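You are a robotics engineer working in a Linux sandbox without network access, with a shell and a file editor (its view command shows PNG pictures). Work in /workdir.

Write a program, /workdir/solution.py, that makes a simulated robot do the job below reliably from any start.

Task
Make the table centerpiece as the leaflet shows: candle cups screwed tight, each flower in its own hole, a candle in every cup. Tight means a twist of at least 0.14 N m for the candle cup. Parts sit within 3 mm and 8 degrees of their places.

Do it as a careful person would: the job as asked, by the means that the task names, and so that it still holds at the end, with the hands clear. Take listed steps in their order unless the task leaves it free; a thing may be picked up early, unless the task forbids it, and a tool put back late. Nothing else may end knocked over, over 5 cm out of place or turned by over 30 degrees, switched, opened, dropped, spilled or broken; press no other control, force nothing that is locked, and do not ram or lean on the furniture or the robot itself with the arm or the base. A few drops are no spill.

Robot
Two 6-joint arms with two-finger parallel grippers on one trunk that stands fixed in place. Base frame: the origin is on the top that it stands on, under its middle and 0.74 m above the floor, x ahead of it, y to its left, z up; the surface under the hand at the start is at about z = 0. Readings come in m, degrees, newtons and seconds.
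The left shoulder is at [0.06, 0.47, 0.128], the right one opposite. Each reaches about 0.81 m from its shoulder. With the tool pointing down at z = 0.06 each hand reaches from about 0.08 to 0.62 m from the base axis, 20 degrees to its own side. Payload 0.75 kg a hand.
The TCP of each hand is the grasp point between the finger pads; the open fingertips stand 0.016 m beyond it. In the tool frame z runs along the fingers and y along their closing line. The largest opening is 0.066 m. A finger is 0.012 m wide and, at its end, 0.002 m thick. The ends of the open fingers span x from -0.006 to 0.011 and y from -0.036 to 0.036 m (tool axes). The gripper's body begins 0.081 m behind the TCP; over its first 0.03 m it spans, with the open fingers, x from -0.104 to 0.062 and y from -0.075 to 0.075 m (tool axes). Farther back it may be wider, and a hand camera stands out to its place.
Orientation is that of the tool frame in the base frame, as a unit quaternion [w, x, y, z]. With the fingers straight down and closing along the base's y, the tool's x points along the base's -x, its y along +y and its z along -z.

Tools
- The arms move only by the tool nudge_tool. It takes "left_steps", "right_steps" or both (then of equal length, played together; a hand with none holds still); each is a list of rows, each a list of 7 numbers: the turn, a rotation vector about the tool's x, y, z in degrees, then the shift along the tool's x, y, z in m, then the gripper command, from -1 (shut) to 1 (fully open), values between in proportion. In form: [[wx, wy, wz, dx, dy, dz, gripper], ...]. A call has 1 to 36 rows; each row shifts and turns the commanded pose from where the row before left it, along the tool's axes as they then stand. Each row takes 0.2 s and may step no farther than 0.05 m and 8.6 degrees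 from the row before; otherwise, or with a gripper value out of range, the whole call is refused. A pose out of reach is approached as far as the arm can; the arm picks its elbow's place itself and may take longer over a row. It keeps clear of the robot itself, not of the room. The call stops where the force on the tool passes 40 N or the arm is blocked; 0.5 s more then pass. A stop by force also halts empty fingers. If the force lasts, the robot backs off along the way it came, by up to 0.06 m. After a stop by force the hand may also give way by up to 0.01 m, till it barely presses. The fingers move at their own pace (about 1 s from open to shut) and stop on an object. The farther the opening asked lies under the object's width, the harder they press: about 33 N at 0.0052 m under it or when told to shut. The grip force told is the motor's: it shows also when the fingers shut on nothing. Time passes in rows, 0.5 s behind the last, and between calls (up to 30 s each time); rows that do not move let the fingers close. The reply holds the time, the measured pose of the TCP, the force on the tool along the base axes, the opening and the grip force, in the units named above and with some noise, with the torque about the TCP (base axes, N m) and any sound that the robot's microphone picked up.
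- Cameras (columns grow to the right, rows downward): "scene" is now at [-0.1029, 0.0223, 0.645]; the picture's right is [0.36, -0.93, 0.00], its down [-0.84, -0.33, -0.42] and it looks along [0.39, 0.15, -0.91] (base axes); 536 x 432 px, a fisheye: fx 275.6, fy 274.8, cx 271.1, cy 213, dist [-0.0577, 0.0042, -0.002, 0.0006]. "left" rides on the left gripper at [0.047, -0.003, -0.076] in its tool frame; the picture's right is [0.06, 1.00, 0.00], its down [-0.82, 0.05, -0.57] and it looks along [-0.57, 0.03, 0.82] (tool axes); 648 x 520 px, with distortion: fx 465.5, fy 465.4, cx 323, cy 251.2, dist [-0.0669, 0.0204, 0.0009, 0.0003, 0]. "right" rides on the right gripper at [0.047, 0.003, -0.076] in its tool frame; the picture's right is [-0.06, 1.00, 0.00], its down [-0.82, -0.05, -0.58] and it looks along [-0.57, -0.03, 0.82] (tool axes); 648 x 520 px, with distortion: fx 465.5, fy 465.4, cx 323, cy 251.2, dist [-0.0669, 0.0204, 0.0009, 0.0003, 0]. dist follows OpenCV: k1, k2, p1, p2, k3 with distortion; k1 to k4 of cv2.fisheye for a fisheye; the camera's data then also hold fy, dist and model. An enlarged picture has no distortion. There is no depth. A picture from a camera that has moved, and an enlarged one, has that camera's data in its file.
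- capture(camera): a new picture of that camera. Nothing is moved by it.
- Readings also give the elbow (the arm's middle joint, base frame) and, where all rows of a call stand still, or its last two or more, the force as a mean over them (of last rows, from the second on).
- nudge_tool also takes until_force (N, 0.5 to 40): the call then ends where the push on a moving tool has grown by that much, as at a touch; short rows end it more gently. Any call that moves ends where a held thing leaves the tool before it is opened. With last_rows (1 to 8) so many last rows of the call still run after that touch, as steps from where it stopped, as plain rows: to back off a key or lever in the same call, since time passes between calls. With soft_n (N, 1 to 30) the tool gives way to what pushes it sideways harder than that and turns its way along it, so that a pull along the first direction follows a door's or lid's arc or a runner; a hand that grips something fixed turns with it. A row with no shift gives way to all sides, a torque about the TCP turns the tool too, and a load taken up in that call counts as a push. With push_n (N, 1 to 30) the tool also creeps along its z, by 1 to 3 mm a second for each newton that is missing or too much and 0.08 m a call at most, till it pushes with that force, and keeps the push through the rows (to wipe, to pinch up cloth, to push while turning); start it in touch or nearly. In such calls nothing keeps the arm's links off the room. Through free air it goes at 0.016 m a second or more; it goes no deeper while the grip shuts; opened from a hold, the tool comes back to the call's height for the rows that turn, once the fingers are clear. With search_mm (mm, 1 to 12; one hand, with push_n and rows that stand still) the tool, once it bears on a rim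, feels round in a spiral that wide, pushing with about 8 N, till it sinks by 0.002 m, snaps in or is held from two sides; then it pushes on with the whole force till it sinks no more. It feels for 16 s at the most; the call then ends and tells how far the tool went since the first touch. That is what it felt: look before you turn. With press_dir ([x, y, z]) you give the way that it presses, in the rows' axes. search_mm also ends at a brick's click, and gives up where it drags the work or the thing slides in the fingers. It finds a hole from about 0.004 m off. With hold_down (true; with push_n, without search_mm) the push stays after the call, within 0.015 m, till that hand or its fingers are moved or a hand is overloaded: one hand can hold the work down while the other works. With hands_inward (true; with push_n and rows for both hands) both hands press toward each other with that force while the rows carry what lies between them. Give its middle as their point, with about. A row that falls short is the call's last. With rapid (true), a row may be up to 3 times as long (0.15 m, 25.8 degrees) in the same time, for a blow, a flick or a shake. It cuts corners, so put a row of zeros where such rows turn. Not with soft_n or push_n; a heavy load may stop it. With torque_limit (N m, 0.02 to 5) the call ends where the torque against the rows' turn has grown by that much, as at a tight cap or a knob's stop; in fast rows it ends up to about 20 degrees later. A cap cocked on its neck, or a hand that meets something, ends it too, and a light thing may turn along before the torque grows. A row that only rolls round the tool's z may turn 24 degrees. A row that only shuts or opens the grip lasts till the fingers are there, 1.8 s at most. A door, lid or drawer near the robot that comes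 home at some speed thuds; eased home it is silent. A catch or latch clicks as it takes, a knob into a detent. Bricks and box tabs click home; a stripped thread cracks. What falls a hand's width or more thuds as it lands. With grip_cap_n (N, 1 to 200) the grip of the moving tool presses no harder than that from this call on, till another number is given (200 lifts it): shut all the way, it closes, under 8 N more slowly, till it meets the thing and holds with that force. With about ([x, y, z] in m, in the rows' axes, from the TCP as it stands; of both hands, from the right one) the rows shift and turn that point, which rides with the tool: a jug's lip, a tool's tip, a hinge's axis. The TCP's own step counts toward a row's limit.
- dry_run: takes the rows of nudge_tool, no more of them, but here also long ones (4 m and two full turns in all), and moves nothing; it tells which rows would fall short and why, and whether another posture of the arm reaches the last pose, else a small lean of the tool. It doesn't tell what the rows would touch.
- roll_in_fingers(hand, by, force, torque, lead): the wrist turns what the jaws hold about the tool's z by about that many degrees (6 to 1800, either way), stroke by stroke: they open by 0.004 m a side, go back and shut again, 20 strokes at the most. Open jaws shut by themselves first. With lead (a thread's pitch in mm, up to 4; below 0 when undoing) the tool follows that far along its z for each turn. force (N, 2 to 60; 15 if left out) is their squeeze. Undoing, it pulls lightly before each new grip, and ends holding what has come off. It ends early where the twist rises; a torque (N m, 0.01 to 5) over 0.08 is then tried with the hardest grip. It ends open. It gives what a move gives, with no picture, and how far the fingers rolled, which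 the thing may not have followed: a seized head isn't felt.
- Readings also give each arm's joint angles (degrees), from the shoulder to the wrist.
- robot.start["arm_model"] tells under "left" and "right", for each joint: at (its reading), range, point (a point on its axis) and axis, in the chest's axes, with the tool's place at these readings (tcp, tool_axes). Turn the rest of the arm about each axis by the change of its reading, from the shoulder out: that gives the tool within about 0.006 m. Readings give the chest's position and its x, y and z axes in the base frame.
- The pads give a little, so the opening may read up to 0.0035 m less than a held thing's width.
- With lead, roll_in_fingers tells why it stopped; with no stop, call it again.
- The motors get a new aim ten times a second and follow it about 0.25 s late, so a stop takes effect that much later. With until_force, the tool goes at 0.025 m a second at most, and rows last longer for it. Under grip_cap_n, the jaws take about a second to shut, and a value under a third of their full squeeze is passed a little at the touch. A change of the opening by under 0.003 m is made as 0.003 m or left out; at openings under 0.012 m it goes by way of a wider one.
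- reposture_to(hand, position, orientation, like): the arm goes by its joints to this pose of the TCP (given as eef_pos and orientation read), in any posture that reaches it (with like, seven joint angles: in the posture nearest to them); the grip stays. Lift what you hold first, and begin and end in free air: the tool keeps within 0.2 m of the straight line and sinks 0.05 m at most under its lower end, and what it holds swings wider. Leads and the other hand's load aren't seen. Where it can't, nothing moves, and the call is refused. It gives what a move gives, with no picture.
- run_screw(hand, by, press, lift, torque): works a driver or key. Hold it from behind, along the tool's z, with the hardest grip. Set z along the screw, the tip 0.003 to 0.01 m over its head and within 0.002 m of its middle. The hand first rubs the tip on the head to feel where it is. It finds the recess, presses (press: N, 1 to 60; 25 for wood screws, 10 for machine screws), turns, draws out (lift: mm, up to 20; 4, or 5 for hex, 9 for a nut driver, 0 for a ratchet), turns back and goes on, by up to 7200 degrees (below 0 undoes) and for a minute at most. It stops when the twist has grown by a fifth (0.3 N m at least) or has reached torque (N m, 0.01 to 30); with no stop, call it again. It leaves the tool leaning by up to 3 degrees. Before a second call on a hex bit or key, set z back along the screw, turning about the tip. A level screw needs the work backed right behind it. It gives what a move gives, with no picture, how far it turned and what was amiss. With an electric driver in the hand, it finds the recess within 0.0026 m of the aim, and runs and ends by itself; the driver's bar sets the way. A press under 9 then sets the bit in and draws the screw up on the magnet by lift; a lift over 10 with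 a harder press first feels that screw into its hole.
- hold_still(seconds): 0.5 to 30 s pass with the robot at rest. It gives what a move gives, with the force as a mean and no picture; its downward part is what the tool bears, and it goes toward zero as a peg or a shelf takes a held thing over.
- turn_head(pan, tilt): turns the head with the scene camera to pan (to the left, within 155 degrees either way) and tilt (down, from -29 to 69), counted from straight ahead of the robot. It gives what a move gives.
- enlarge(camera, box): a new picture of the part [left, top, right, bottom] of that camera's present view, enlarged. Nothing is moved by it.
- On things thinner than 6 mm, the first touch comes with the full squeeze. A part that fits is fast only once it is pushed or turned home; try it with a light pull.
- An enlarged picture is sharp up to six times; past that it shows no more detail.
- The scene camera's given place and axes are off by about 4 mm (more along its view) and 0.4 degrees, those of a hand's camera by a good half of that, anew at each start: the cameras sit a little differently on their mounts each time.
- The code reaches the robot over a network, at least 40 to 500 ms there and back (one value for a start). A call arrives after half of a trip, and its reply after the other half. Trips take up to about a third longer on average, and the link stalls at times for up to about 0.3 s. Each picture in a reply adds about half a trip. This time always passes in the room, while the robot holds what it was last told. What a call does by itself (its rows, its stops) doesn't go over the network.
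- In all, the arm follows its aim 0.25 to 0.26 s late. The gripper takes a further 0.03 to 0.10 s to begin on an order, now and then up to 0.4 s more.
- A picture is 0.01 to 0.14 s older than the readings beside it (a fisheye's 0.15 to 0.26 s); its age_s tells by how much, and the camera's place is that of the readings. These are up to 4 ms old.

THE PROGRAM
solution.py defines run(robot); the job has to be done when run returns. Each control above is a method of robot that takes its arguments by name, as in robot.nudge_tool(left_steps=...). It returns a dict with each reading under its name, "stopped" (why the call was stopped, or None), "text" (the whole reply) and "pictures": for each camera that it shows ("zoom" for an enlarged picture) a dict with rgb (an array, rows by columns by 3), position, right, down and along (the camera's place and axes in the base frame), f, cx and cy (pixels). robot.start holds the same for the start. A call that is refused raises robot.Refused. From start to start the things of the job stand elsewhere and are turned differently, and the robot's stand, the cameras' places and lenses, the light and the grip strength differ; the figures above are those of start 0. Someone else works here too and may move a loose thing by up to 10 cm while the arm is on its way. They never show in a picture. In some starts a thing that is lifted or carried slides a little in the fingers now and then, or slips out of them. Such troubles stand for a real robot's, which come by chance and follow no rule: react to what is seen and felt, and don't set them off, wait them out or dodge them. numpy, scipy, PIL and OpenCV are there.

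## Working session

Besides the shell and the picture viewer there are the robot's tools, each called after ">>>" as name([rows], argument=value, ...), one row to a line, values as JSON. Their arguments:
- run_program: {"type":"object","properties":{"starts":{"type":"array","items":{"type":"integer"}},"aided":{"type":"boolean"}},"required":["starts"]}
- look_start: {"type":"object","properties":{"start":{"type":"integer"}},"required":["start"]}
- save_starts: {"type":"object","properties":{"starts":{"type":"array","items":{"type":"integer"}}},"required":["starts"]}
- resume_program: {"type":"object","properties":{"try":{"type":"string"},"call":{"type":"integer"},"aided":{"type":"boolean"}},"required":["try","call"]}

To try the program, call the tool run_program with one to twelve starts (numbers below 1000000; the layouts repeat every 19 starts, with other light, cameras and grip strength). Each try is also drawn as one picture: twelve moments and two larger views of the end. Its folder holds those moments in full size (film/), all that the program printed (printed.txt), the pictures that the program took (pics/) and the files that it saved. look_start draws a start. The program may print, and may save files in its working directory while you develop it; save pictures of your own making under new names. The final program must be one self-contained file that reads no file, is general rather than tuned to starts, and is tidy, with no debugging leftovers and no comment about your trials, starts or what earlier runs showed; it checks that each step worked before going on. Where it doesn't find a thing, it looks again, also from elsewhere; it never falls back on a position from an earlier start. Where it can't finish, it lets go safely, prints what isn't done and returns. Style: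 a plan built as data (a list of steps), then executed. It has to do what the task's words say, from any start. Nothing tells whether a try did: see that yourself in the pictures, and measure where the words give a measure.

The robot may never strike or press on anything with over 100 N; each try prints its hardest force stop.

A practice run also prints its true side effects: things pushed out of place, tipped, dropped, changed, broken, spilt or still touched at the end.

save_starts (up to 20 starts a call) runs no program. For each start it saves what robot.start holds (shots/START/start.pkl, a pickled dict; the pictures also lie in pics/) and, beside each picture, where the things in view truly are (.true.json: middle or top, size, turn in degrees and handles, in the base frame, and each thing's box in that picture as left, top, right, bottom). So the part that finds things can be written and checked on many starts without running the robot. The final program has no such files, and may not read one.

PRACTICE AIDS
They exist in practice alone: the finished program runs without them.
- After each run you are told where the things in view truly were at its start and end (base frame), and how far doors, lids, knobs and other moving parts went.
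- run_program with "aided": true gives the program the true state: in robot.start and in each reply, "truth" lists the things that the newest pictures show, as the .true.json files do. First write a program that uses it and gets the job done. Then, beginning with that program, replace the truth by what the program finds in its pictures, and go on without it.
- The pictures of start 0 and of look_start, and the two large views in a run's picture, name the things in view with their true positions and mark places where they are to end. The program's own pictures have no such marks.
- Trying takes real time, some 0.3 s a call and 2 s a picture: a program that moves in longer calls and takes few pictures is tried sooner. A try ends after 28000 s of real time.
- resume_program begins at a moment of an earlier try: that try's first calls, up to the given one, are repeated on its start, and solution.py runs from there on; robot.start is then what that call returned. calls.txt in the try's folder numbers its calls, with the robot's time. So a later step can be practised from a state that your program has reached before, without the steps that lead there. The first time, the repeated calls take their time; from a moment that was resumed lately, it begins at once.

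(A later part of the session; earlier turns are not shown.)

```bash
cd /workdir; cat src/10_geometry.py src/20_arm.py src/30_picture.py
```

```text
"""Builds the table centerpiece with two arms.

The leaflet's steps are a list (PLAN) that is worked off in order. The robot first
calibrates both arms and all cameras on the planter. It then finds each part in its
pictures, picks it up, passes it from hand to hand until it is held the right way for
its seat, measures it in the fingers, fits it, and looks whether it sits.
"""
import copy
import itertools
from contextlib import suppress
from dataclasses import dataclass
from functools import cache, cached_property
from types import SimpleNamespace

import cv2
import numpy as np
from scipy.optimize import least_squares
from scipy.spatial.transform import Rotation

DEG = np.pi / 180
MM = 0.001
UP = np.array([0.0, 0.0, 1.0])


class Setback(Exception):
    """A step did not work out; it may be tried again after a new look."""


# ---------------------------------------------------------------- poses (4 x 4, also in stacks)

def turn(axis, angle):
    angle = np.asarray(angle, float)
    pose = np.zeros(angle.shape + (4, 4)) + np.eye(4)
    i, j = (axis + 1) % 3, (axis + 2) % 3
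    pose[..., i, i] = pose[..., j, j] = np.cos(angle)
    pose[..., j, i], pose[..., i, j] = np.sin(angle), -np.sin(angle)
    return pose


def shift(vector):
    vector = np.asarray(vector, float)
    pose = np.zeros(vector.shape[:-1] + (4, 4)) + np.eye(4)
    pose[..., :3, 3] = vector
    return pose


def invert(pose):
    back = np.zeros_like(pose) + np.eye(4)
    back[..., :3, :3] = np.swapaxes(pose[..., :3, :3], -1, -2)
    back[..., :3, 3] = -(back[..., :3, :3] @ pose[..., :3, 3:])[..., 0]
    return back


def carry(pose, points):
    """Points (one, or rows of them) from the pose's axes into the outer ones."""
    points = np.asarray(points, float)
    origin = pose[..., :3, 3] if points.ndim == 1 else pose[..., None, :3, 3]
    return points @ np.swapaxes(pose[..., :3, :3], -1, -2) + origin


def to_vector(pose):
    return np.concatenate([Rotation.from_matrix(pose[..., :3, :3]).as_rotvec(), pose[..., :3, 3]], -1)


def from_vector(vector):
    pose = shift(vector[..., 3:])
    pose[..., :3, :3] = Rotation.from_rotvec(vector[..., :3]).as_matrix()
    return pose


def length(vector):
    return np.linalg.norm(vector, axis=-1)


def unit(vector):
    return vector / (length(vector)[..., None] + 1e-12)


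def angle_between(a, b):
    return np.arccos(np.clip(np.sum(unit(a) * unit(b), -1), -1, 1))


def along(origin, axis):
    """A pose at the origin whose z runs along the axis."""
    axis = unit(np.asarray(axis, float))
    heading, lean = np.arctan2(axis[..., 1], axis[..., 0]), np.arccos(np.clip(axis[..., 2], -1, 1))
    return shift(origin) @ turn(2, heading) @ turn(1, lean) @ turn(2, -heading)


def mesh(*values):
    """All combinations of the values, as one flat array for each."""
    return [grid.ravel() for grid in np.meshgrid(*values, indexing="ij")]


def corners(centre, half):
    return centre + np.stack(mesh(*[(-1, 1)] * 3), 1) * half


# ---------------------------------------------------------------- the arms

FULL_OPENING = 0.066
FINGER_BALLS = MM * np.array(  # x, z and radius; they touch the finger's inner face
    [(x, z, radius) for z, radius, xs in [
        (14.3, 1.7, (-2, 2.5, 7)), (8, 2.7, (-4, 2, 8)), (0, 4.3, (-6, 1.5, 9)), (-10, 6.3, (-8, 10)),
        (-22, 8.8, (-11, 11)), (-36, 11.6, (-14, 13)), (-50, 14.5, (-17, 14)), (-66, 16, (-8, 8))] for x in xs])
PALM_BALLS = MM * np.array(  # x, y, z and radius: rail, camera, motor, bracket, wrist
    [(-6, y, -93, 31) for y in (-62, -37, -12, 12, 37, 62)]
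    + [(50, 0, -85, 22), (30, 0, -88, 19), (-12, 0, -120, 37), (-58, 0, -122, 33), (-92, 0, -118, 41),
       (0, 0, -155, 44), (0, 0, -200, 45)])
ARM_DOUBT = np.array(  # how far the joint readings, the camera's mount and the arm's base may be off
    [1.8 * DEG] * 6 + [0.25 * DEG] * 3 + [1.5 * MM] * 3 + [0.35 * DEG] * 3 + [2.5 * MM] * 3)
USUAL_LAG = DEG * np.array([  # command minus reading by joint: plain, by direction, by reach, by both
    [0.0, -0.8, -0.5, 0.0, 0.0, 0.0], [0.15, 0.9, 0.5, 0.2, 0.25, 0.15],
    [0.0, -0.4, 0.0, 0.0, 0.0, 0.0], [0.0, 0.4, 0.0, 0.0, 0.0, 0.0]])
SURE_PLAY = np.array([0.45, 0.9, 0.8, 0.3, 0.6, 0.4])  # the share of that lag that a short step has to take up
SLIP = DEG * np.array([0.06, 0.12, 0.2, 0.1, 0.15, 0.1])  # how far a short step may go wrong


def hand_balls(opening):
    """Balls (x, y, z, radius in the tool's axes) that fill the hand."""
    x, z, radius = FINGER_BALLS.T
    fingers = [np.stack([x, side * (opening / 2 + radius), z, radius], 1) for side in (1, -1)]
    return np.concatenate(fingers + [PALM_BALLS])


def place_balls(pose, balls):
    centres = carry(pose, balls[:, :3])
    return np.concatenate([centres, np.broadcast_to(balls[:, 3:], centres.shape[:-1] + (1,))], -1)


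class Arm:
    """Kinematics, calibration and state of one arm. Joints q and poses are the true ones."""

    def __init__(self, side, start):
        model = start["arm_model"][side]
        used = [0, 1, 3, 4, 5, 6]
        shoulder, elbow, wrist = (np.array(model["point"][i]) for i in (1, 3, 5))
        axes, tcp = np.array(model["axis"]), np.array(model["tcp"])
        self.side, self.used = side, used
        self.signs = np.sign([axes[0, 2], 1, 1, axes[4] @ (wrist - elbow), 1, axes[6] @ (tcp - wrist)])
        self.shoulder = shoulder + [0, 0, start["chest position"][2]]
        self.upper, self.fore, self.hand = length(elbow - shoulder), length(wrist - elbow), length(tcp - wrist)
        self.crook = model["at"][3] * DEG - angle_between(elbow - shoulder, wrist - elbow)
        self.low, self.high = (np.array(model["range"])[used] * DEG + [8 * DEG, -8 * DEG]).T
        self.low[2], self.low[4] = self.crook + 16 * DEG, 14 * DEG
        self.set_errors(np.zeros(len(ARM_DOUBT)))
        self.read(start)
        self.lens = start["pictures"][side]
        self.mount = invert(self.told) @ camera_pose(self.lens)
        self.aim, self.aim_known = self.told, False
        self.lag_sums = [np.eye(4) * np.ones((6, 1, 1)), USUAL_LAG.T.copy()]
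        self.grip = 1.0
        self.held = self.hold = self.pattern = None
        self.hold_is_sure = False

    def read(self, reply):
        w, x, y, z = reply[self.side + "_orientation"]
        self.told = shift(reply[self.side + "_eef_pos"])
        self.told[:3, :3] = Rotation.from_quat([x, y, z, w]).as_matrix()
        self.told_q = np.array(reply[self.side + "_joint angles"])[self.used] * self.signs * DEG
        self.opening = reply[self.side + "_gripper_width"]
        self.force = np.array(reply.get(self.side + "_mean force", reply[self.side + "_force"]))
        self.torque = np.array(reply[self.side + "_ft_torque"])

    def set_errors(self, errors):
        self.errors, self.offset = errors, errors[:6]
        self.mount_error, self.base = from_vector(errors[6:12]), shift(self.shoulder) @ from_vector(errors[12:])
        self.told_to_true = self.base @ shift(-self.shoulder)

    def corrected(self, told, told_q):
        return self.told_to_true @ told @ invert(self.tool(told_q)) @ self.tool(told_q + self.offset)

    @property
    def pose(self):
        return self.corrected(self.told, self.told_q)

    @property
    def q(self):
        return self.joints_at(self.pose, self.told_q + self.offset)

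    @property
    def eye(self):
        """The hand camera in the tool's axes."""
        return self.mount @ self.mount_error

    def links(self, q):
        upper = self.base @ turn(2, q[..., 0]) @ turn(1, q[..., 1] + self.crook)
        fore = upper @ shift(UP * self.upper) @ turn(1, q[..., 2] - self.crook)
        wrist = fore @ shift(UP * self.fore) @ turn(2, q[..., 3]) @ turn(1, q[..., 4]) @ turn(2, q[..., 5])
        return upper, fore, wrist @ shift(UP * self.hand)

    def tool(self, q):
        return self.links(q)[2]

    def solve(self, pose):
        """Joints for tool poses (elbow up, wrist not flipped), and whether they are within range."""
        pose = invert(self.base) @ pose
        wrist = pose[..., :3, 3] - self.hand * pose[..., :3, 2]
        cosine = (length(wrist) ** 2 - self.upper ** 2 - self.fore ** 2) / (2 * self.upper * self.fore)
        bend = np.arccos(np.clip(cosine, -1, 1))
        swing = np.arctan2(wrist[..., 1], wrist[..., 0])
        lean = (np.arctan2(length(wrist[..., :2]), wrist[..., 2])
                - np.arctan2(self.fore * np.sin(bend), self.upper + self.fore * np.cos(bend)))
        rest = turn(1, -lean - bend) @ turn(2, -swing) @ pose
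        q = np.stack([swing, lean - self.crook, bend + self.crook, np.arctan2(rest[..., 1, 2], rest[..., 0, 2]),
                      np.arccos(np.clip(rest[..., 2, 2], -1, 1)), np.arctan2(rest[..., 2, 1], -rest[..., 2, 0])], -1)
        return q, self.allows(q)

    def allows(self, q):
        return ((q > self.low) & (q < self.high)).all(-1)

    def joints_at(self, pose, near):
        q = self.solve(pose)[0]
        q = near + (q - near + np.pi) % (2 * np.pi) - np.pi
        return q if np.abs(q - near).max() < 15 * DEG else near

    def strain(self, q):
        """0 in an easy posture, growing to about 1 for each joint at its limit."""
        room = np.minimum(q - self.low, self.high - q) / (DEG * np.array([15, 15, 20, 30, 15, 20]))
        return (np.clip(1 - room, 0, 1) ** 2).sum(-1)

    def balls(self, q, opening=None, load=None):
        """Balls that fill hand, load and links. Without an opening: the hand and its load as they are."""
        if opening is None:
            opening = self.opening
            load = None if self.held is None else place_balls(self.hold, self.held.shape.balls)
        hand = hand_balls(opening) if load is None else np.concatenate([hand_balls(opening), load])
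        upper, fore, tool = self.links(q)
        fore_balls = np.array([(0, 0, z, 0.045) for z in np.linspace(0, self.fore - 0.05, 6)])
        upper_balls = np.array([(0, 0, z, 0.045) for z in np.linspace(0.14, self.upper - 0.055, 3)])
        return np.concatenate([place_balls(tool, hand), place_balls(fore, fore_balls),
                               place_balls(upper, upper_balls)], -2)

    def lag_terms(self, q, heading):
        reach = length(self.links(q)[1][..., :2, 2] * self.fore + self.links(q)[1][..., :2, 3] - self.shoulder[:2])
        reach = np.broadcast_to((reach[..., None] - 0.35) / 0.2, np.shape(heading))
        return np.stack([np.ones_like(reach), heading, reach, heading * reach], -1)

    def expected_lag(self, q, heading):
        """How far friction keeps each joint behind its command while it moves in that direction."""
        weights = np.linalg.solve(self.lag_sums[0], self.lag_sums[1][..., None])[..., 0]
        return (self.lag_terms(q, heading) * weights).sum(-1)

    def lag(self):
        aimed, reached = (self.joints_at(self.told_to_true @ pose, self.told_q) for pose in (self.aim, self.told))
        return aimed - reached

    def aims_for(self, q, lead):
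        return invert(self.told_to_true) @ self.tool(q - self.offset + lead)

    def resting_aim(self):
        """The command under which the arm stays where it is and presses on nothing."""
        return self.aims_for(self.q, self.expected_lag(self.q, np.zeros(6)))

    def learn_lag(self, heading, moved):
        terms = self.lag_terms(self.q, heading) * moved[:, None]
        self.lag_sums[0] += terms[:, :, None] * terms[:, None, :]
        self.lag_sums[1] += terms * self.lag()[:, None]

    def fine_step(self, point, weights, miss, tilt):
        """The joint step that best removes a small miss. Joints that stick and slip rest where they can."""
        q, lag = self.q, self.lag()
        tool, nudged = self.tool(q), self.tool(q + 1e-4 * np.eye(6))
        effect = np.concatenate([weights @ (carry(nudged, point) - carry(tool, point)).T,
                                 to_vector(nudged @ invert(tool))[:, :3].T / (2.2 * DEG)]) / 1e-4
        wanted = np.concatenate([weights @ miss, tilt / (2.2 * DEG)])
        moving = np.stack(mesh(*[(0, 1)] * 6), 1)
        parts = effect * moving[:, None, :]
        turned = np.swapaxes(parts, 1, 2)
        steps = np.linalg.solve(turned @ parts + np.eye(6) / (5 * DEG) ** 2, (turned @ wanted)[..., None])[..., 0]
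        play = np.maximum(np.sign(steps) * (self.expected_lag(q, np.sign(steps) * SURE_PLAY) - lag), 0)
        doubt = (SLIP * moving + 0.15 * play) * length(effect.T)
        return steps[np.argmin(length(steps @ effect.T - wanted) ** 2 + 0.5 * length(doubt) ** 2)]


# ---------------------------------------------------------------- pictures

def camera_pose(data):
    pose = shift(data["position"])
    pose[:3, :3] = Rotation.from_matrix(np.array([data["right"], data["down"], data["along"]]).T).as_matrix()
    return pose


def lens_box(lens, pose, points):
    """The box in a camera's raw view that holds the points."""
    local = carry(invert(pose), points)
    off_axis = np.minimum(np.arctan2(length(local[:, :2]), local[:, 2]), 1.2)
    radius = off_axis if lens["model"] == "fisheye" else np.tan(np.minimum(off_axis, 0.9))
    radius = radius * (1 + lens["dist"][0] * radius ** 2 + lens["dist"][1] * radius ** 4)
    pixels = [lens["cx"], lens["cy"]] + lens["f"] * radius[:, None] * unit(local[:, :2])
    size = np.array(lens["rgb"].shape[1::-1])
    first = np.clip(np.floor(pixels.min(0)), 0, size - 40)
    last = np.clip(np.ceil(pixels.max(0)), first + 40, size)
    return [int(value) for value in (*first, *last)]


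class Picture:
    """An enlarged picture (free of distortion) with the true pose of its camera."""

    def __init__(self, data, pose):
        self.rgb, self.pose = np.ascontiguousarray(data["rgb"]), pose
        self.focus, self.centre = data["f"], np.array([data["cx"], data["cy"]])
        self.size = np.array(self.rgb.shape[1::-1])

    @cached_property
    def colours(self):
        return colour_maps(self.rgb)

    @cached_property
    def tones(self):
        """Brightness and two measures of colour, scaled so that a step in any of them counts alike."""
        return log_colour(self.rgb) @ np.float32([[0, 2, 0], [1, -2, -2], [0, 0, 2]])

    @property
    def origin(self):
        return self.pose[:3, 3]

    def within(self, frame):
        """The same picture with its camera's pose told in the frame's axes."""
        other = copy.copy(self)
        other.pose = invert(frame) @ self.pose
        return other

    def project(self, points, pose=None):
        local = carry(invert(self.pose if pose is None else pose), points)
        return self.centre + self.focus * local[..., :2] / np.maximum(local[..., 2:], 1e-3)

    def shows(self, points, border=0):
        pixels = self.project(points)
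        return ((pixels >= border) & (pixels <= self.size - 1 - border)).all(-1)

    def rays(self, pixels):
        flat = (np.asarray(pixels, float) - self.centre) / self.focus
        return unit(np.concatenate([flat, np.ones_like(flat[..., :1])], -1) @ self.pose[:3, :3].T)

    def at_height(self, pixels, height):
        rays = self.rays(pixels)
        return self.origin + rays * (height - self.origin[2]) / np.minimum(rays[..., 2:], -0.02)

    def scale(self, point):
        """Pixels for each metre at that point."""
        return self.focus / max((point - self.origin) @ self.pose[:3, 2], 0.02)

    def sample(self, layer, pixels):
        pixels = np.asarray(pixels, np.float32)
        return cv2.remap(layer, pixels[..., 0], pixels[..., 1], cv2.INTER_LINEAR)

    def flatten(self, plane, half_size, step, pose=None):
        """The picture as it lies on a plane; columns run along the plane's x, rows along its y."""
        x, y = np.meshgrid(*[np.arange(-half, half + step / 2, step) for half in half_size])
        points = carry(plane, np.stack([x, y, 0 * x], -1))
        blur = 0.4 * step * self.scale(plane[:3, 3])
        source = cv2.GaussianBlur(self.rgb, (0, 0), min(blur, 3)) if blur > 0.6 else self.rgb
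        return self.sample(source, self.project(points, pose))


def blobs(mask, least=1):
    """The connected parts of a mask, each as its pixels (column, row), largest first."""
    _, labels, stats, _ = cv2.connectedComponentsWithStats(mask.astype(np.uint8))
    found = []
    for label in np.argsort(-stats[:, 4]):
        left, top, width, height, area = stats[label]
        if label and area >= least:
            found.append(np.argwhere(labels[top:top + height, left:left + width] == label)[:, ::-1] + [left, top])
    return found


def morph(mask, operation, radius):
    size = 2 * max(int(round(radius)), 1) + 1
    kernel = cv2.getStructuringElement(cv2.MORPH_ELLIPSE, (size, size))
    return cv2.morphologyEx(mask.astype(np.uint8), operation, kernel) > 0


def log_colour(rgb, blur=1.0):
    return np.log(cv2.GaussianBlur(rgb.astype(np.float32), (0, 0), blur) + 4)


def colour_maps(rgb):
    """For each colour: 1 where a pixel has it, -1 where it has another, 0 where the black robot hides the view."""
    red, green, blue = np.moveaxis(log_colour(rgb), -1, 0)
    warm, cool = red - green, blue - green
    rosy, glare = warm + 0.45 * cool, red - np.log(228)
    plain = np.hypot(warm, cool) < 0.3
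    shade = green - (np.percentile(green[plain][::17], 70) if plain.sum() > 100 else 4.9)
    brass = np.min([-0.4 - cool, warm - 0.06, np.maximum(0.03 - rosy, -0.85 - cool)], 0)
    margins = {
        "pink": [warm - 0.27, cool + 0.22, warm - cool - 0.05],
        "purple": [cool - 0.17, cool - warm, rosy - 0.12],
        "green": [-0.19 - rosy, -0.2 - cool, 0.04 - warm, -glare],
        "amber": [np.maximum(brass, np.min([glare, -0.25 - cool, -0.05 - rosy], 0))],
        "deep amber": [brass, -glare],
        "wood": [np.maximum(np.minimum(warm - 0.15, rosy - 0.02), np.minimum(glare, -0.25 - cool)), -0.18 - cool, cool + 0.85],
        "wax": [np.maximum(0.35 * shade + 0.5 * (warm - cool) - 0.15, np.minimum(2 * glare - 0.1, shade - 0.25)),
                0.2 - warm, cool + 0.42, rosy + 0.15, 0.4 * shade + 0.12]}
    lit = ~(plain & (shade < -0.75))
    maps = {colour: np.clip(np.min(terms, 0) / 0.05, -1, 1) * lit for colour, terms in margins.items()}
    return {**maps, "yellowness": warm / 2 - cool, "brightness": green}
```

```bash
cd /workdir; cat src/40_planter.py src/45_things.py
```

```text
# ---------------------------------------------------------------- the planter

MOSS_HEIGHT = 0.045
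PLANTER_HALF = np.array([0.177, 0.085])
HOLES = np.array([(0.068 * column, 0.05 * row, 0) for row in (-1, 1) for column in range(-2, 3)])
STUDS = np.array([(0.102 * column, 0, 0) for column in (-1, 0, 1)])
MAP_HALF, MAP_STEP = np.array([0.2, 0.11]), 0.0005


def moss_mask(rgb):
    red, green, blue = np.moveaxis(log_colour(rgb), -1, 0)
    return (green - red > 0.0) & (green - blue > 0.3)


def grain_of(rgb):
    shade = np.log(rgb[..., :2].astype(np.float32).mean(-1) + 4)
    return cv2.GaussianBlur(shade, (0, 0), 1.2) - cv2.GaussianBlur(shade, (0, 0), 10)


def map_points(pixels):
    flat = np.asarray(pixels, float) * MAP_STEP - MAP_HALF
    return np.concatenate([flat, 0 * flat[..., :1]], -1)


def rough_planter(picture):
    """The pose of the moss (up to a half turn) from a picture of the whole table, or None."""
    plane, half, step = shift([0.32, 0, MOSS_HEIGHT]), np.array([0.4, 0.55]), 0.002
    moss = morph(morph(moss_mask(picture.flatten(plane, half, step)), cv2.MORPH_CLOSE, 1), cv2.MORPH_OPEN, 4)
    for pixels in blobs(moss, 0.02 / step ** 2):
        centre, sides, angle = cv2.minAreaRect(pixels.astype(np.float32))
        if np.abs(np.sort(sides)[::-1] * step - 2 * PLANTER_HALF + 0.015).max() < 0.03:
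            angle += 90 * (sides[1] > sides[0])
            return plane @ shift([*(np.array(centre) * step - half), 0]) @ turn(2, angle * DEG)
    return None


def find_rings(picture, pose):
    """The holes near that pose, told by their brass rings or, in glare, by their dark middles: their places and pixels."""
    colour = log_colour(picture.flatten(pose, MAP_HALF, MAP_STEP))
    colour -= np.median(colour[100:-100, 100:-100], (0, 1))
    dark, brass = colour[..., 1] < -0.8, colour[..., 0] - colour[..., 1] > 0.16
    for mask, least, most in ((dark | brass, 0.01, 0.018), (dark, 0.003, 0.008)):
        pairs = []
        for pixels in blobs(morph(mask, cv2.MORPH_CLOSE, 3), 0.75 * (least / MAP_STEP) ** 2):
            point, sides = map_points(pixels.mean(0)), np.ptp(pixels, axis=0) * MAP_STEP
            hole = HOLES[np.argmin(length(HOLES - point))]
            if least < sides.min() and sides.max() < most and length(hole - point) < 0.015:
                pairs.append((hole, picture.project(carry(pose, point))))
        if len(pairs) >= 8:
            return [np.array(column) for column in zip(*pairs)]
    return None


def fit_camera(picture, points, pixels, pose, prior=None):
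    """The camera pose near that one under which the points fall on the pixels."""
    def misses(vector):
        miss = (picture.project(points, pose @ from_vector(vector)) - pixels).ravel()
        return miss if prior is None else np.concatenate([miss / 0.3, vector / prior])
    return pose @ from_vector(least_squares(misses, np.zeros(6), loss="soft_l1", max_nfev=30).x)


class Planter:
    """The planter's pose (on the moss, the bow toward -y) and a map of the moss to find it by."""

    def __init__(self, picture, pose, rings):
        self.seen_from = fit_camera(picture, *rings, invert(pose) @ picture.pose)
        self.grain = grain_of(picture.flatten(np.eye(4), MAP_HALF, MAP_STEP, self.seen_from))
        self.pose = pose

    def turn_round(self):
        self.pose = self.pose @ turn(2, np.pi)
        self.grain = np.ascontiguousarray(self.grain[::-1, ::-1])

    def matches(self, picture, camera, reach, half):
        flat = picture.flatten(np.eye(4), MAP_HALF, MAP_STEP, camera)
        grain, size = grain_of(flat), 2 * half + 1
        pure = cv2.blur(moss_mask(flat).astype(np.float32), (size, size)) > 0.96
        spots = np.argwhere(pure[70:-70:8, 60:-60:8]) * 8 + [70, 60]
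        pairs = []
        for row, column in spots[::max(1, len(spots) // 160)]:
            top, left = max(row - half - reach, 0), max(column - half - reach, 0)
            fit = cv2.matchTemplate(self.grain[top:row + half + reach + 1, left:column + half + reach + 1],
                                    grain[row - half:row + half + 1, column - half:column + half + 1],
                                    cv2.TM_CCOEFF_NORMED)
            _, best, _, (i, j) = cv2.minMaxLoc(fit)
            if best > 0.62 and 0 < i < fit.shape[1] - 1 and 0 < j < fit.shape[0] - 1:
                before, after = np.array([fit[j, i - 1], fit[j - 1, i]]), np.array([fit[j, i + 1], fit[j + 1, i]])
                fine = 0.5 * (before - after) / np.minimum(before + after - 2 * best, -1e-6)
                pairs.append([(column, row), fine + (left + half + i, top + half + j)])
        return np.array(pairs, np.float32).reshape(-1, 2, 2)

    def locate(self, picture):
        """The camera's pose in the planter's axes and the moss points that tell it, or None."""
        camera = invert(self.pose) @ picture.pose
        for reach, half, slack in ((64, 20, 4.0), (10, 14, 1.5), (4, 14, 1.0)):
            pairs = self.matches(picture, camera, reach, half)
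            if len(pairs) < 12:
                return None
            agree = cv2.findHomography(pairs[:, 0].copy(), pairs[:, 1].copy(), cv2.RANSAC, slack)[1]
            pairs = pairs[agree.ravel() > 0] if agree is not None else pairs[:0]
            if len(pairs) < 12:
                return None
            points = map_points(pairs[:, 1])
            camera = fit_camera(picture, points, picture.project(map_points(pairs[:, 0]), camera), camera,
                                prior=np.array([3 * DEG] * 3 + [0.015] * 3))
        return camera, points

    def seen_in(self, picture):
        """The pose at which the picture shows the moss, or None."""
        located = self.locate(picture)
        if located is None:
            return None
        camera, points = located
        seen = carry(invert(self.pose), picture.at_height(picture.project(points, camera), MOSS_HEIGHT))
        before, after = ((spots - spots.mean(0)) @ [1, 1j, 0] for spots in (points, seen))
        swing = np.angle(np.vdot(before, after) + 0.002)
        return self.pose @ shift(seen.mean(0)) @ turn(2, swing) @ shift(-points.mean(0))

    def bow_evidence(self, picture, side):
        """Up to 1 where the picture shows a bow on that long wall, down to -0.5 where it shows the wall bare."""
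        x, z = np.meshgrid(np.arange(-0.02, 0.021, 0.002), np.arange(-0.026, -0.013, 0.002))
        points = carry(self.pose, np.stack([x, 0 * x + side * (PLANTER_HALF[1] - 0.002), z], -1))
        if side * unit(picture.origin - points[0, 0]) @ self.pose[:3, 1] < 0.25 or not picture.shows(points).all():
            return 0
        red, bare = (np.mean(picture.sample(picture.colours[colour], picture.project(points)) > 0) for colour in ("pink", "wax"))
        return red - 0.5 * bare


def calibrate(arms, sightings, pose):
    """Sets the arms' errors from their sightings of the planter; gives its pose and the misses that remain."""
    def planter_at(vector):
        return pose @ shift([vector[0] * MM, vector[1] * MM, 0]) @ turn(2, vector[2] * DEG)

    def misses(vector):
        parts = []
        for arm, errors in zip(arms, vector[3:].reshape(len(arms), -1)):
            arm.set_errors(errors * ARM_DOUBT)
            told, told_q, camera, middle = (np.array(column) for column in zip(*sightings[arm.side]))
            eye = arm.corrected(told, told_q) @ arm.eye
            miss = shift(-middle) @ invert(planter_at(vector)) @ eye @ invert(camera) @ shift(middle)
            parts.append((to_vector(miss) / ([0.05 * DEG] * 3 + [0.2 * MM] * 3)).ravel())
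        return np.concatenate(parts + [vector[3:]])

    best = least_squares(misses, np.zeros(3 + len(arms) * len(ARM_DOUBT)), loss="soft_l1", f_scale=2.5, max_nfev=40).x
    return planter_at(best), misses(best)[:3 - len(best)]


# ---------------------------------------------------------------- the parts

LEVELS = MM * np.array([0, 8, 20, 32, 45, 64, 85])  # table, hole in a rack, another part, rack, moss, in and on a cup


def hold_pose(station, angle, beyond):
    """A part in the tool's axes: gripped at that station, its lower end turned from the tool's z toward x."""
    return shift(UP * beyond) @ turn(1, angle + np.pi) @ shift(-UP * station)


@dataclass(eq=False)
class Grip:
    hold: np.ndarray
    width: float
    station: float
    angle: float


class Shape:
    """A part that is round about its axis. Its z runs from the end that goes into the seat to the top.

    pieces: convex profiles (z, radius) with their colour; balls: (z, radius, colour) that fill it;
    grips: (z, width, depth beyond the TCP, angles for hold_pose); leans: how it may lie, the usual way first. All in mm and degrees.
    """

    def __init__(self, name, colour, middle, pieces, balls, grips, seating, leans, stations, squeeze=12):
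        self.name, self.colour, self.middle = name, colour, UP * middle * MM
        self.squeeze, self.seating = squeeze, seating
        spokes = turn(2, np.arange(0, 360, 10) * DEG)[:, :3, 0]
        self.pieces = [(shade, MM * np.concatenate([radius * spokes + z * UP for z, radius in profile]))
                       for shade, profile in pieces]
        self.points = np.concatenate([points for _, points in self.pieces])
        self.balls = MM * np.array([(0, 0, z, radius) for z, radius, _ in balls])
        self.ball_colours = np.array([shade for _, _, shade in balls])
        self.grips = [Grip(hold_pose(z * MM, angle * DEG, beyond * MM), width * MM, z * MM, angle)
                      for z, width, beyond, angles in grips for angle in angles]
        self.seating_grips = [grip for grip in self.grips if self.can_seat(grip.hold, 0)]
        lean, heading, station, level = mesh(leans, np.arange(0, 360, 8), stations, LEVELS)
        keep = (heading == 0) | (lean % 180 > 0)
        self.rests = (turn(2, heading * DEG) @ turn(1, lean * DEG) @ shift(-UP * MM * station[:, None]))[keep]
        self.rest_levels, self.rest_is_odd = level[keep], lean[keep] != leans[0]
        self.rest_heights = self.rest_levels - carry(self.rests, self.points[::3])[..., 2].min(1)

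    def can_seat(self, hold, slack):
        """Whether it is held high enough, and at an angle at which the hand camera sees its lower end."""
        lowest, least, most = self.seating
        return invert(hold)[2, 3] > lowest * MM and least - slack <= np.arctan2(-hold[0, 2], -hold[2, 2]) / DEG <= most + slack


def flower(name, colour, middle, width, lean, head):
    stem = [("green", [(0, 1.2), (4.5, 3), (24, 3)]), ("green", [(24, 6.5), (39, 6.5)])]
    balls = [(z, radius, "green") for z, radius in ((4, 3), (11, 3), (18, 3), (28, 6.5), (35, 6.5))]
    return Shape(name, colour, middle, stem + [(colour, head)], balls + [(middle, width / 2, colour)],
                 [(25, 13, 8, (-140, -115, -90, 90, 115, 140, 180)),
                  (middle + 3 * (lean < 90), width + 1, 3, (-110, -90, -70, -45, -20, 0, 20, 28, 45, 70, 90, 110))],
                 (45, 15, 30), (lean, 0, 15, 30, 45, 58, lean + 11, lean - 9, 115, 130, 150, 180), [middle])


ROSE = flower("rose", "pink", 55, 38, 71, [(39.5, 7), (43, 13), (50, 17.5), (62, 20), (66, 15)])
HYDRANGEA = flower("hydrangea", "purple", 58, 39, 90, [(41, 8), (46, 15.5), (53, 19.5), (62, 19.5), (69, 15.5), (74, 7)])
MARIGOLD = flower("marigold", "amber", 54, 35, 90, [(42, 8), (46, 15), (52, 18.3), (57, 18.3), (62, 14.5), (66, 7)])
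FLOWERS = (ROSE, HYDRANGEA, MARIGOLD)
CUP = Shape("candle cup", "amber", 21,
            [("amber", [(0, 13.3), (3, 13.3), (6, 8.3)]), ("amber", [(11.5, 8.3), (15.5, 21), (17, 21)]),
             ("amber", [(17, 15), (40, 15)]), ("amber", [(6, 8.3), (11.5, 8.3)])],
            [(8, 14, "amber"), (17, 19, "amber"), (31, 16, "amber")],
            [(31, 30, 8, (-30, -15, 0, 15, 30)), (29, 30, 5, (-110, -90, 90, 110)),
             (0.5, 26, 9, (-90,)), (4, 26, 9, (90,)), (7, 26, 9, (180,))],
            (30, -32, 32), (0, 60, 105, 180), [18], squeeze=32)
CANDLE = Shape("candle", "wax", 60, [("wax", [(0, 11), (56, 11), (119.5, 8.5)])],
               [(z, min(11, 13.2 - z / 25), "wax") for z in range(11, 120, 12)],
               [(100, 17.5, 2, (-90, -65, -45, -30, -15, 0, 10, 90)), (55, 19.5, 6, (-110, -90, -65, 65, 90, 110))],
               (85, -67, 12), (0, 90), range(15, 115, 8))
SHAPES = (CUP, *FLOWERS, CANDLE)


class Thing:
    """A part on the table, in a hand or in its seat."""

    def __init__(self, shape, pose, quality=1.0):
        self.shape, self.pose, self.quality = shape, pose, quality
        self.holder = self.seat = None

    @property
    def middle(self):
        return carry(self.pose, self.shape.middle)

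    def balls(self):
        return place_balls(self.pose, self.shape.balls)
```

```bash
cd /workdir; cat src/50_seeing.py
```

```text
# ---------------------------------------------------------------- finding parts in pictures

PATTERN_STEP = 0.15 * MM


def outline(shape, pose, picture, floor=-1.0):
    """For each piece of the part: spots on its outline, their pixels and their outward normals."""
    scale, hulls = picture.scale(carry(pose, shape.middle)), []
    for _, points in shape.pieces:
        points = carry(pose, points)
        pixels = picture.project(points)
        order = cv2.convexHull(pixels.astype(np.float32), returnPoints=False).ravel()
        sides = pixels[np.roll(order, -1)] - pixels[order]
        hulls.append((points[np.append(order, order[0])], pixels[order], unit(sides[:, ::-1] * [1, -1]),
                      np.append(0, np.cumsum(length(sides)))))
    for piece, (points, _, normals, arc) in enumerate(hulls):
        marks = np.arange(0, arc[-1], max(1.5 * MM * scale, arc[-1] / 300))
        spots = np.stack([np.interp(marks, arc, column) for column in points.T], 1)
        pixels, normals = picture.project(spots), normals[np.searchsorted(arc, marks, "right") - 1]
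        free = picture.shows(spots, 3) & (spots[:, 2] > floor)
        for _, ring, outward, _ in hulls[:piece] + hulls[piece + 1:]:
            free &= ((pixels[:, None] - ring) * outward).sum(-1).max(1) > MM * scale
        if free.any():
            yield piece, spots[free], pixels[free], normals[free]


def find_edges(picture, colour, pixels, normals, reach, band):
    """How far out from each pixel the colour ends (pixels), whether it clearly does, and whether it is missing."""
    steps = np.arange(-reach - band, reach + band) + 0.5
    lines = np.clip(pixels[:, None] + steps[:, None] * normals[:, None], 0, picture.size - 1)
    values = picture.sample(picture.colours[colour], lines)
    sums = np.cumsum(np.pad(np.where(values == 0, -1, values), ((0, 0), (1, 0))), 1) / band
    inner, outer = sums[:, band:-band] - sums[:, :-2 * band], sums[:, 2 * band:] - sums[:, band:-band]
    offsets, strength = np.arange(-reach, reach + 1), np.minimum(inner, -outer)
    rows, best = np.arange(len(pixels)), np.argmax(strength - 0.3 * np.abs(offsets) / reach, 1)
    return offsets[best] + 0.5 * band * (inner + outer)[rows, best], strength[rows, best] > 0.4, values[:, :reach].mean(1) < -0.6


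def find_steps(picture, pixels, normals, reach):
    """How far out from each pixel (in pixels) the nearest sharp step in brightness or colour lies, and whether there is one."""
    offsets = np.arange(-reach - 3, reach + 4)
    lines = pixels[:, None] + offsets[:, None] * normals[:, None]
    tones = sum(picture.sample(picture.tones, np.clip(lines + aside * normals[:, None, ::-1] * [1, -1], 0, picture.size - 1))
                for aside in (-3, 0, 3)) / 3
    steps = length(tones[:, 4:] - tones[:, :-4])
    peaks = np.where((steps[:, 1:-1] > steps[:, 2:]) & (steps[:, 1:-1] >= steps[:, :-2]), steps[:, 1:-1], 0)
    best = np.argmax(np.tanh(peaks / 0.2) - 0.5 * np.abs(offsets[3:-3]) / reach - (peaks < 0.06), 1)
    return offsets[3:-3][best], peaks[np.arange(len(pixels)), best] >= 0.06


def fit_part(shape, pose, pictures, doubt=(10 * MM, 10 * MM, 3 * MM), sway=(0.3, 0.3, 0.1), pivot=None, floor=-1.0,
             rough=False):
    """The pose near that one whose outline lies on the edges in the pictures, and the share of it that does.

    doubt and sway tell how far the pivot and the direction of the axis may differ along each axis;
    what lies below the floor is hidden. An edge is where the part's colour ends; for the pale candle,
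    unless the pose is only a rough guess, it is any sharp step.
    """
    by_colour = rough or shape is not CANDLE
    pivot, first, swell = shape.middle if pivot is None else pivot, pose, np.zeros(3)
    blur = 0.6 * MM if by_colour else 0.15 * MM
    for reach in MM * np.array([8, 6, 4, 3, 2, 2] if by_colour else [6, 4, 3, 2, 1.5, 1, 1]):
        centre, rows, misses, weights, judged = carry(pose, pivot), [np.zeros((0, 9))], [[]], [[]], 1e-6
        for picture in pictures:
            scale = picture.scale(centre)
            for piece, spots, pixels, normals in outline(shape, pose, picture, floor):
                colour, span = shape.pieces[piece][0], int(reach * scale) + 1
                if by_colour:
                    miss, clear, missing = find_edges(picture, colour, pixels, normals, span, int(1.2 * MM * scale) + 2)
                    missing &= picture.sample(picture.colours["green"], pixels[None])[0] < 0
                    judged += np.where(clear, 1, np.where(missing, 1.5, 0.5)).sum()
                else:
                    miss, clear = find_steps(picture, pixels, normals, span)
                    judged += len(pixels)
                slant = (normals * (picture.centre - pixels)).sum(1, keepdims=True) / picture.focus
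                across = np.concatenate([normals, slant], 1) @ picture.pose[:3, :3].T
                size = (spots - picture.origin) @ picture.pose[:3, 2] / picture.focus
                rows.append(np.concatenate([np.cross(spots - centre, across), across, np.eye(3)[[piece % 3] * len(spots)]], 1)[clear])
                misses.append((miss * size)[clear])
                weights.append(1 / ((blur / 2 if colour == "green" else blur) + 0.4 * size[clear]))
        rows, misses, weights = (np.concatenate(parts) for parts in (rows, misses, weights))
        prior = np.eye(9)
        prior[:3, :3] = np.cross(np.eye(3), pose[:3, 2]).T
        spread = np.concatenate([sway, doubt, [blur] * 3])
        wanted = np.concatenate([first[:3, 2] - pose[:3, 2], carry(first, pivot) - centre, np.zeros(3)])
        step = np.append(np.zeros(6), swell)
        for loose in (reach, reach / 2, reach / 3):
            trust = weights / (1 + ((rows @ step - misses) / loose) ** 2) / 2
            step = np.linalg.lstsq(np.concatenate([rows * trust[:, None], prior / spread[:, None], [[*pose[:3, 2] / DEG, *[0] * 6]]]),
                                   np.concatenate([misses * trust, wanted / spread, [0]]), rcond=None)[0]
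        pose, swell = shift(centre) @ from_vector(step[:6]) @ shift(-centre) @ pose, step[6:]
    left = rows[:, :6] @ step[:6] + rows[:, 6:] @ np.clip(swell, -1.7 * blur, 1.7 * blur) - misses
    return pose, np.exp(-(left / (3 * blur)) ** 2).sum() / judged


def likeness(shape, poses, picture, floors):
    """For each pose, how well the part's balls cover their colours and no more of them."""
    centres = carry(poses, shape.balls[:, :3])
    pixels = picture.project(centres)
    scale = picture.focus / np.maximum((centres - picture.origin) @ picture.pose[:3, 2], 0.02)
    radii, spokes = shape.balls[:, 3] * scale, turn(2, np.arange(6) * 60 * DEG)[:, :2, 0]
    score = 0
    for ball, colour in enumerate(shape.ball_colours):
        rings = np.stack([0.65 * radii[:, ball], radii[:, ball] + 3.5 * MM * scale[:, ball]], 1)
        spots = pixels[:, ball, None] + (rings[:, :, None, None] * spokes).reshape(len(poses), 12, 2)
        values = picture.sample(picture.colours[colour], spots)
        covered = length(spots[:, :, None] - pixels[:, None]) < radii[:, None] * 1.1
        inner = values[:, :6] * ~covered[:, :6, (shape.ball_colours != colour) & (colour == "green")].any(-1)
        if colour != "green":
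            inner = np.maximum(inner, np.minimum(picture.sample(picture.colours["green"], spots[:, :6]), 0))
        outer = np.maximum(values[:, 6:], 0) * ~covered[:, 6:].any(-1)
        score = score + (inner - 0.7 * outer).mean(1) * np.sqrt(shape.balls[ball, 3]) * (centres[:, ball, 2] > floors)
    return score / np.sqrt(shape.balls[:, 3]).sum()


def seeds(picture, colour):
    """The middles of the patches of a colour that are as wide as a part, widest first, with their radii."""
    mask = morph(picture.colours[colour] > 0, cv2.MORPH_CLOSE, 1)
    if colour != "wax":
        span = min(11 * MM * picture.scale(picture.at_height(picture.size / 2, 0.03)), 45)
        mask |= morph(morph(mask, cv2.MORPH_OPEN, 2), cv2.MORPH_CLOSE, span) & morph(picture.colours["green"] > 0, cv2.MORPH_DILATE, 3)
    depth = cv2.GaussianBlur(cv2.distanceTransform(mask.astype(np.uint8), cv2.DIST_L2, 5), (0, 0), 1.5)
    if colour == "amber":  # moss and wood take that colour in glare
        depth *= cv2.blur(np.float32(picture.colours["deep amber"] > 0), (int(2 * span), int(2 * span))) > 0.15
    pixels = np.argwhere((depth > 3) & (depth >= cv2.dilate(depth, np.ones((13, 13)))))[:, ::-1]
    spots = picture.at_height(pixels, 0.03)
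    radii = depth[pixels[:, 1], pixels[:, 0]] * ((spots - picture.origin) @ picture.pose[:3, 2]) / picture.focus
    least, most = (6 * MM, 19 * MM) if colour == "wax" else (7 * MM, 32 * MM)
    return [(radius, pixel) for radius, pixel in zip(radii, pixels) if least < radius < most]


def explains(thing, picture, pixel, colour):
    """Whether the thing accounts for that colour at the pixel."""
    balls = thing.balls()[thing.shape.ball_colours == colour]
    return (length(np.cross(balls[:, :3] - picture.origin, picture.rays(pixel))) < balls[:, 3] + 5 * MM).any()


def guess(shape, picture, pixel, pictures, room):
    """The part that fits best where the pixel looks, or None. An unusual way to lie needs more proof."""
    poses = shift(picture.at_height(pixel, shape.rest_heights[:, None])) @ shape.rests
    middles = carry(poses, shape.middle)
    ground = room.ground(middles)
    over, upright = shape.rest_levels - ground, poses[:, 2, 2] > 0.95
    sunk = upright & (over > -0.026) & (over < -0.005)
    possible = (np.abs(middles - TABLE_CENTRE)[:, :2] < TABLE_HALF - 0.04).all(1) & (sunk | (over > -0.005)) & (over < 0.046)
    possible &= room.gaps(np.pad(middles, ((0, 0), (0, 1))), room.things) > 4 * MM
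    if shape is CANDLE:
        possible &= sunk | shape.rest_is_odd & (over < 0.005) | (ground == MOSS_HEIGHT)
    if not possible.any():
        return None
    odd = np.where(sunk, 0.15 * (over > -0.02), 0.12 * shape.rest_is_odd + np.clip(10 * over, 0, 0.3) + 0.2 * shape.rest_is_odd * (shape is CANDLE))
    poses, odd, floors = poses[possible], odd[possible], np.where(sunk, ground, -1)[possible]
    pictures = [other for other in pictures if other.shows(middles[possible], -20).any()]
    views = len({tuple(other.origin.round(2)) for other in pictures})
    if not views:
        return None
    scores = sum(likeness(shape, poses, other, floors) for other in pictures) / len(pictures)
    ranks, fits = np.where(scores > (0.05 if views == 1 else -0.05), scores - odd / views ** 2, -np.inf), []
    index = np.argmax(np.where(odd < 0.01, ranks, ranks - 1))
    tries, alike = (7 * views, 0.87) if shape is CUP or views > 1 else (2, 0.94)
    while len(fits) < tries and np.isfinite(ranks[index]) and not (fits and fits[-1].quality > 0.8):
        standing = odd[index] < 0.01 and poses[index, 2, 2] > 0.99
        options = {"floor": floors[index], "sway": (0.01, 0.01, 0.1) if standing else (0.3, 0.3, 0.1)}
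        pose, quality = fit_part(shape, poses[index], pictures, rough=True, **options)
        if shape is CANDLE and quality > 0.2 and views > 1:
            pose, quality = max((pose, quality), fit_part(shape, pose, pictures, **options), key=lambda fit: fit[1])
        fits.append(Thing(shape, pose, quality - odd[index] / views))
        ranks[(poses[:, :3, 2] @ poses[index, :3, 2] > alike) & (length(poses[:, :3, 3] - poses[index, :3, 3]) < 0.02)] = -np.inf
        index = np.argmax(ranks)
    return max(fits, key=lambda thing: thing.quality, default=None)


def recognise(pictures, room, known=(), shapes=SHAPES):
    """The parts that the pictures show besides the known ones."""
    found = []
    for pose in room.candle_holes() if CANDLE in shapes else ():
        candle = Thing(CANDLE, *fit_part(CANDLE, pose, pictures, (3 * MM, 3 * MM, MM), (0.02, 0.02, 0.1), floor=RACK_HEIGHT))
        if candle.quality > 0.5 and any(picture.shows(candle.middle, 20) for picture in pictures):
            found.append(candle)
    for colour in dict.fromkeys(shape.colour for shape in shapes):
        patches = [(radius, pixel, picture) for picture in pictures for radius, pixel in seeds(picture, colour)]
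        for _, pixel, picture in sorted(patches, key=lambda patch: -patch[0]):
            if room.is_wall(picture, pixel, colour) or any(explains(thing, picture, pixel, colour) for thing in (*known, *found)):
                continue
            guesses = [guess(shape, picture, pixel, pictures, room) for shape in shapes if shape.colour == colour]
            best = max(filter(None, guesses), key=lambda thing: thing.quality, default=None)
            enough = 0.58 if colour == "amber" and room.is_stud(picture, pixel) else 0.3
            if best and best.quality > enough and all(length(best.middle - thing.middle) > 0.02 for thing in (*known, *found)):
                found.append(best)
    return found


def sharpness(shape, poses, picture):
    """For poses that differ by small shifts only, how much of the part's outline lies on steps in the picture."""
    pose, score = poses[len(poses) // 2], np.zeros(len(poses))
    for _, spots, _, normals in outline(shape, pose, picture):
        pixels = picture.project(spots[::2] + (poses - pose)[:, None, :3, 3])
        span = 0.8 * MM * picture.scale(carry(pose, shape.middle)) * normals[::2]
        steps = length(picture.sample(picture.tones, pixels + span) - picture.sample(picture.tones, pixels - span))
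        score += np.tanh(steps / 0.25).mean(1)
    return score


def likely_holds(shape, hold, pictures):
    """How a part may lie in the fingers if it has slid or swung there. The pale candle is told by its edges, not its colour."""
    if shape is not CANDLE:
        x, z, swing = mesh(*[np.arange(-12, 13, 4) * MM] * 2, np.arange(-90, 91, 6) * DEG)
        poses = shift(np.stack([x, 0 * x, z], 1)) @ turn(1, swing) @ hold
        scores = sum(likeness(shape, poses, picture, -1) for picture in pictures)
        return [poses[np.argmax(scores - 0.15 * np.abs(swing) - 6 * np.hypot(x, z))]]
    x, z = mesh(np.arange(-6, 6.1, 1.5) * MM, np.arange(-18, 18.1, 1.5) * MM)
    swings, found = np.arange(-40, 41) * DEG, []
    for start in (hold, hold @ shift(2 * shape.middle) @ turn(1, np.pi)):
        poses = turn(1, swings)[:, None] @ start @ shift(np.stack([x, 0 * x, z], 1))
        scores = np.array([sum(sharpness(shape, row, picture) for picture in pictures) for row in poses])
        scores -= 0.15 * np.abs(swings)[:, None] + 3 * np.hypot(2 * x, z)
        found.append(poses[np.unravel_index(np.argmax(scores), scores.shape)])
    return found


def fit_held(shape, hold, pictures):
    """A part in the fingers (it and the pictures in the tool's axes): its pose, the fit's quality, and whether
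    that pose is sure. One picture is enough only to confirm that the part has neither slid nor swung."""
    def fit(pose, doubt=(2.5 * MM, MM, 2.5 * MM), sway=(0.15, 0.06, 0.15)):
        return fit_part(shape, pose, pictures, doubt, sway, pivot)

    pivot = UP * np.clip(invert(hold)[2, 3], 0, shape.points[:, 2].max())
    near, far = fit(hold), max(map(fit, likely_holds(shape, hold, pictures)), key=lambda result: result[1])
    best = far if far[1] > near[1] + 0.08 else near
    if len(pictures) > 1:
        return *best, True
    still = fit(hold, (0.5 * MM, MM, 0.5 * MM), (0.008, 0.03, 0.008))
    if still[1] > best[1] - 0.1 and length(carry(still[0], pivot) - carry(hold, pivot)) < 2.5 * MM:
        return *still, True
    return *best, False


def petal_pattern(picture, middle):
    """The run of the fine edges round the middle of a part; it hardly changes with the light."""
    plane = shift(middle - picture.origin) @ picture.pose
    down, right = np.gradient(log_colour(picture.flatten(plane, (0.014, 0.014), PATTERN_STEP), 1.2).mean(-1))
    return np.dstack([right ** 2 - down ** 2, 2 * right * down]) / (right ** 2 + down ** 2 + 1e-4)[..., None]


# ---------------------------------------------------------------- finding the racks and the leaflet

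TABLE_CENTRE, TABLE_HALF, TABLE_STEP = np.array([0.36, 0.036, 0]), np.array([0.42, 0.66]), 0.003
RACK_HEIGHT, LEAFLET_LEAN = 0.032, 26 * DEG
FLOWER_RACK, CANDLE_RACK = (0.088, 0.061), (0.083, 0.022)  # half of their length and width


def top_view(pictures, colour, height, room):
    """A colour's map as it lies at that height over the table; 0 where the planter hides it."""
    x, y = np.meshgrid(*[np.arange(-half, half + TABLE_STEP / 2, TABLE_STEP) for half in TABLE_HALF])
    points = TABLE_CENTRE + np.stack([x, y, 0 * x + height], -1)
    view = sum(picture.sample(picture.colours[colour], picture.project(points)) for picture in pictures)
    view /= np.maximum(sum(picture.shows(points) for picture in pictures), 1)
    for level in (height, MOSS_HEIGHT):
        crossing = points + (pictures[0].origin - points) * (level - height) / (pictures[0].origin[2] - height)
        view[(np.abs(carry(invert(room.planter.pose), crossing)[..., :2]) < PLANTER_HALF + 0.004).all(-1)] = 0
    return view


def take_rectangle(view, half, angles):
    """The rectangle that the top view fills best: its pose and how well. It is wiped from the view."""
    size = int(length(np.array(view.shape)))
    inner = np.round(2 * half / TABLE_STEP).astype(int) // 2 * 2 + 1
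    best = (-np.inf,)
    for angle in angles:
        warp = cv2.getRotationMatrix2D((view.shape[1] / 2, view.shape[0] / 2), angle, 1)
        warp[:, 2] += size / 2 - np.array(view.shape[::-1]) / 2
        turned = cv2.warpAffine(view, warp, (size, size))
        inside, wider = (cv2.boxFilter(turned, -1, tuple(sides.tolist()), normalize=False) for sides in (inner, inner + 6))
        _, score, _, spot = cv2.minMaxLoc((inside - 0.5 * (wider - inside)) / inner.prod())
        best = max(best, (score, angle, tuple(cv2.invertAffineTransform(warp) @ [*spot, 1])))
    score, angle, spot = best
    cv2.fillConvexPoly(view, np.round(cv2.boxPoints((spot, tuple((inner + 2.0).tolist()), angle))).astype(np.int32), 0)
    return shift(TABLE_CENTRE + [*(np.array(spot) * TABLE_STEP - TABLE_HALF), 0]) @ turn(2, angle * DEG), score


def find_racks(pictures, room):
    """Boxes for the two flower racks and the candle rack. Their sides are darker than their tops."""
    wood = np.minimum(*[top_view(pictures, "wood", height, room) for height in (0, RACK_HEIGHT)])
    brightness = top_view(pictures, "brightness", RACK_HEIGHT, room)
    if (wood > 0).any():
        wood[(wood > 0) & (brightness < np.median(brightness[wood > 0]) - 0.45)] = 0
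    wood[(top_view(pictures, "wax", RACK_HEIGHT, room) > 0) & (wood < 0)] = -0.1
    racks = []
    for half in np.array([FLOWER_RACK, FLOWER_RACK, CANDLE_RACK]):
        pose, score = take_rectangle(wood, half, np.arange(0.0, 180, 2))
        if score > 0.25:
            racks.append((pose, np.append(half, RACK_HEIGHT)))
    return racks


def fit_rack(rack, pictures):
    """The rack's box as close-up pictures show it."""
    pose, half = rack
    block = SimpleNamespace(middle=UP * half / 2, pieces=[("wood", corners(UP * half / 2, half * [1, 1, 0.5]))])
    better, quality = fit_part(block, pose, pictures, (4 * MM, 4 * MM, 0.1 * MM), (0.001, 0.001, 0.1))
    return (better if quality > 0.4 else pose), half


def find_leaflet(pictures, room):
    """A box for the leaflet, which leans back from its lower edge, or None. Its paper is a little yellower than the table."""
    yellow = top_view(pictures, "yellowness", 0, room)
    over = yellow - np.median(yellow)
    paper = np.clip((over - 0.06) / 0.03, -1, 1) * (yellow != 0) * (over < 0.35)
    x, y, angle = mesh(np.arange(0.44, 0.68, 0.005), np.arange(-0.3, 0.3, 0.008), np.arange(-20, 21, 2) * DEG)
    poses, eye, scores = shift(np.stack([x, y, 0 * x], 1)) @ turn(2, angle) @ turn(1, LEAFLET_LEAN), pictures[0].origin, 0
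    for sign in (1, -1):
        side, bottom = 0.21 - 0.007 * sign, 0.005 * sign
        points = carry(poses, [(0, y, bottom) for y in np.linspace(-0.2, 0.2, 20)]
                       + [(0, y, z) for y in (side, -side) for z in np.linspace(0.01, 0.08, 8)])
        cells = (eye + (points - eye) * eye[2] / (eye[2] - points[..., 2:]) - TABLE_CENTRE)[..., :2] + TABLE_HALF
        columns, rows = np.moveaxis(np.clip(np.round(cells / TABLE_STEP), 0, np.array(paper.shape[::-1]) - 1).astype(int), -1, 0)
        scores = scores + sign * paper[rows, columns].mean(1) / 2
    half = np.array([0.15, 0.22, 0.22])
    return (poses[np.argmax(scores)] @ shift(half * [1, 0, 1]), half) if scores.max() > 0.3 else None
```

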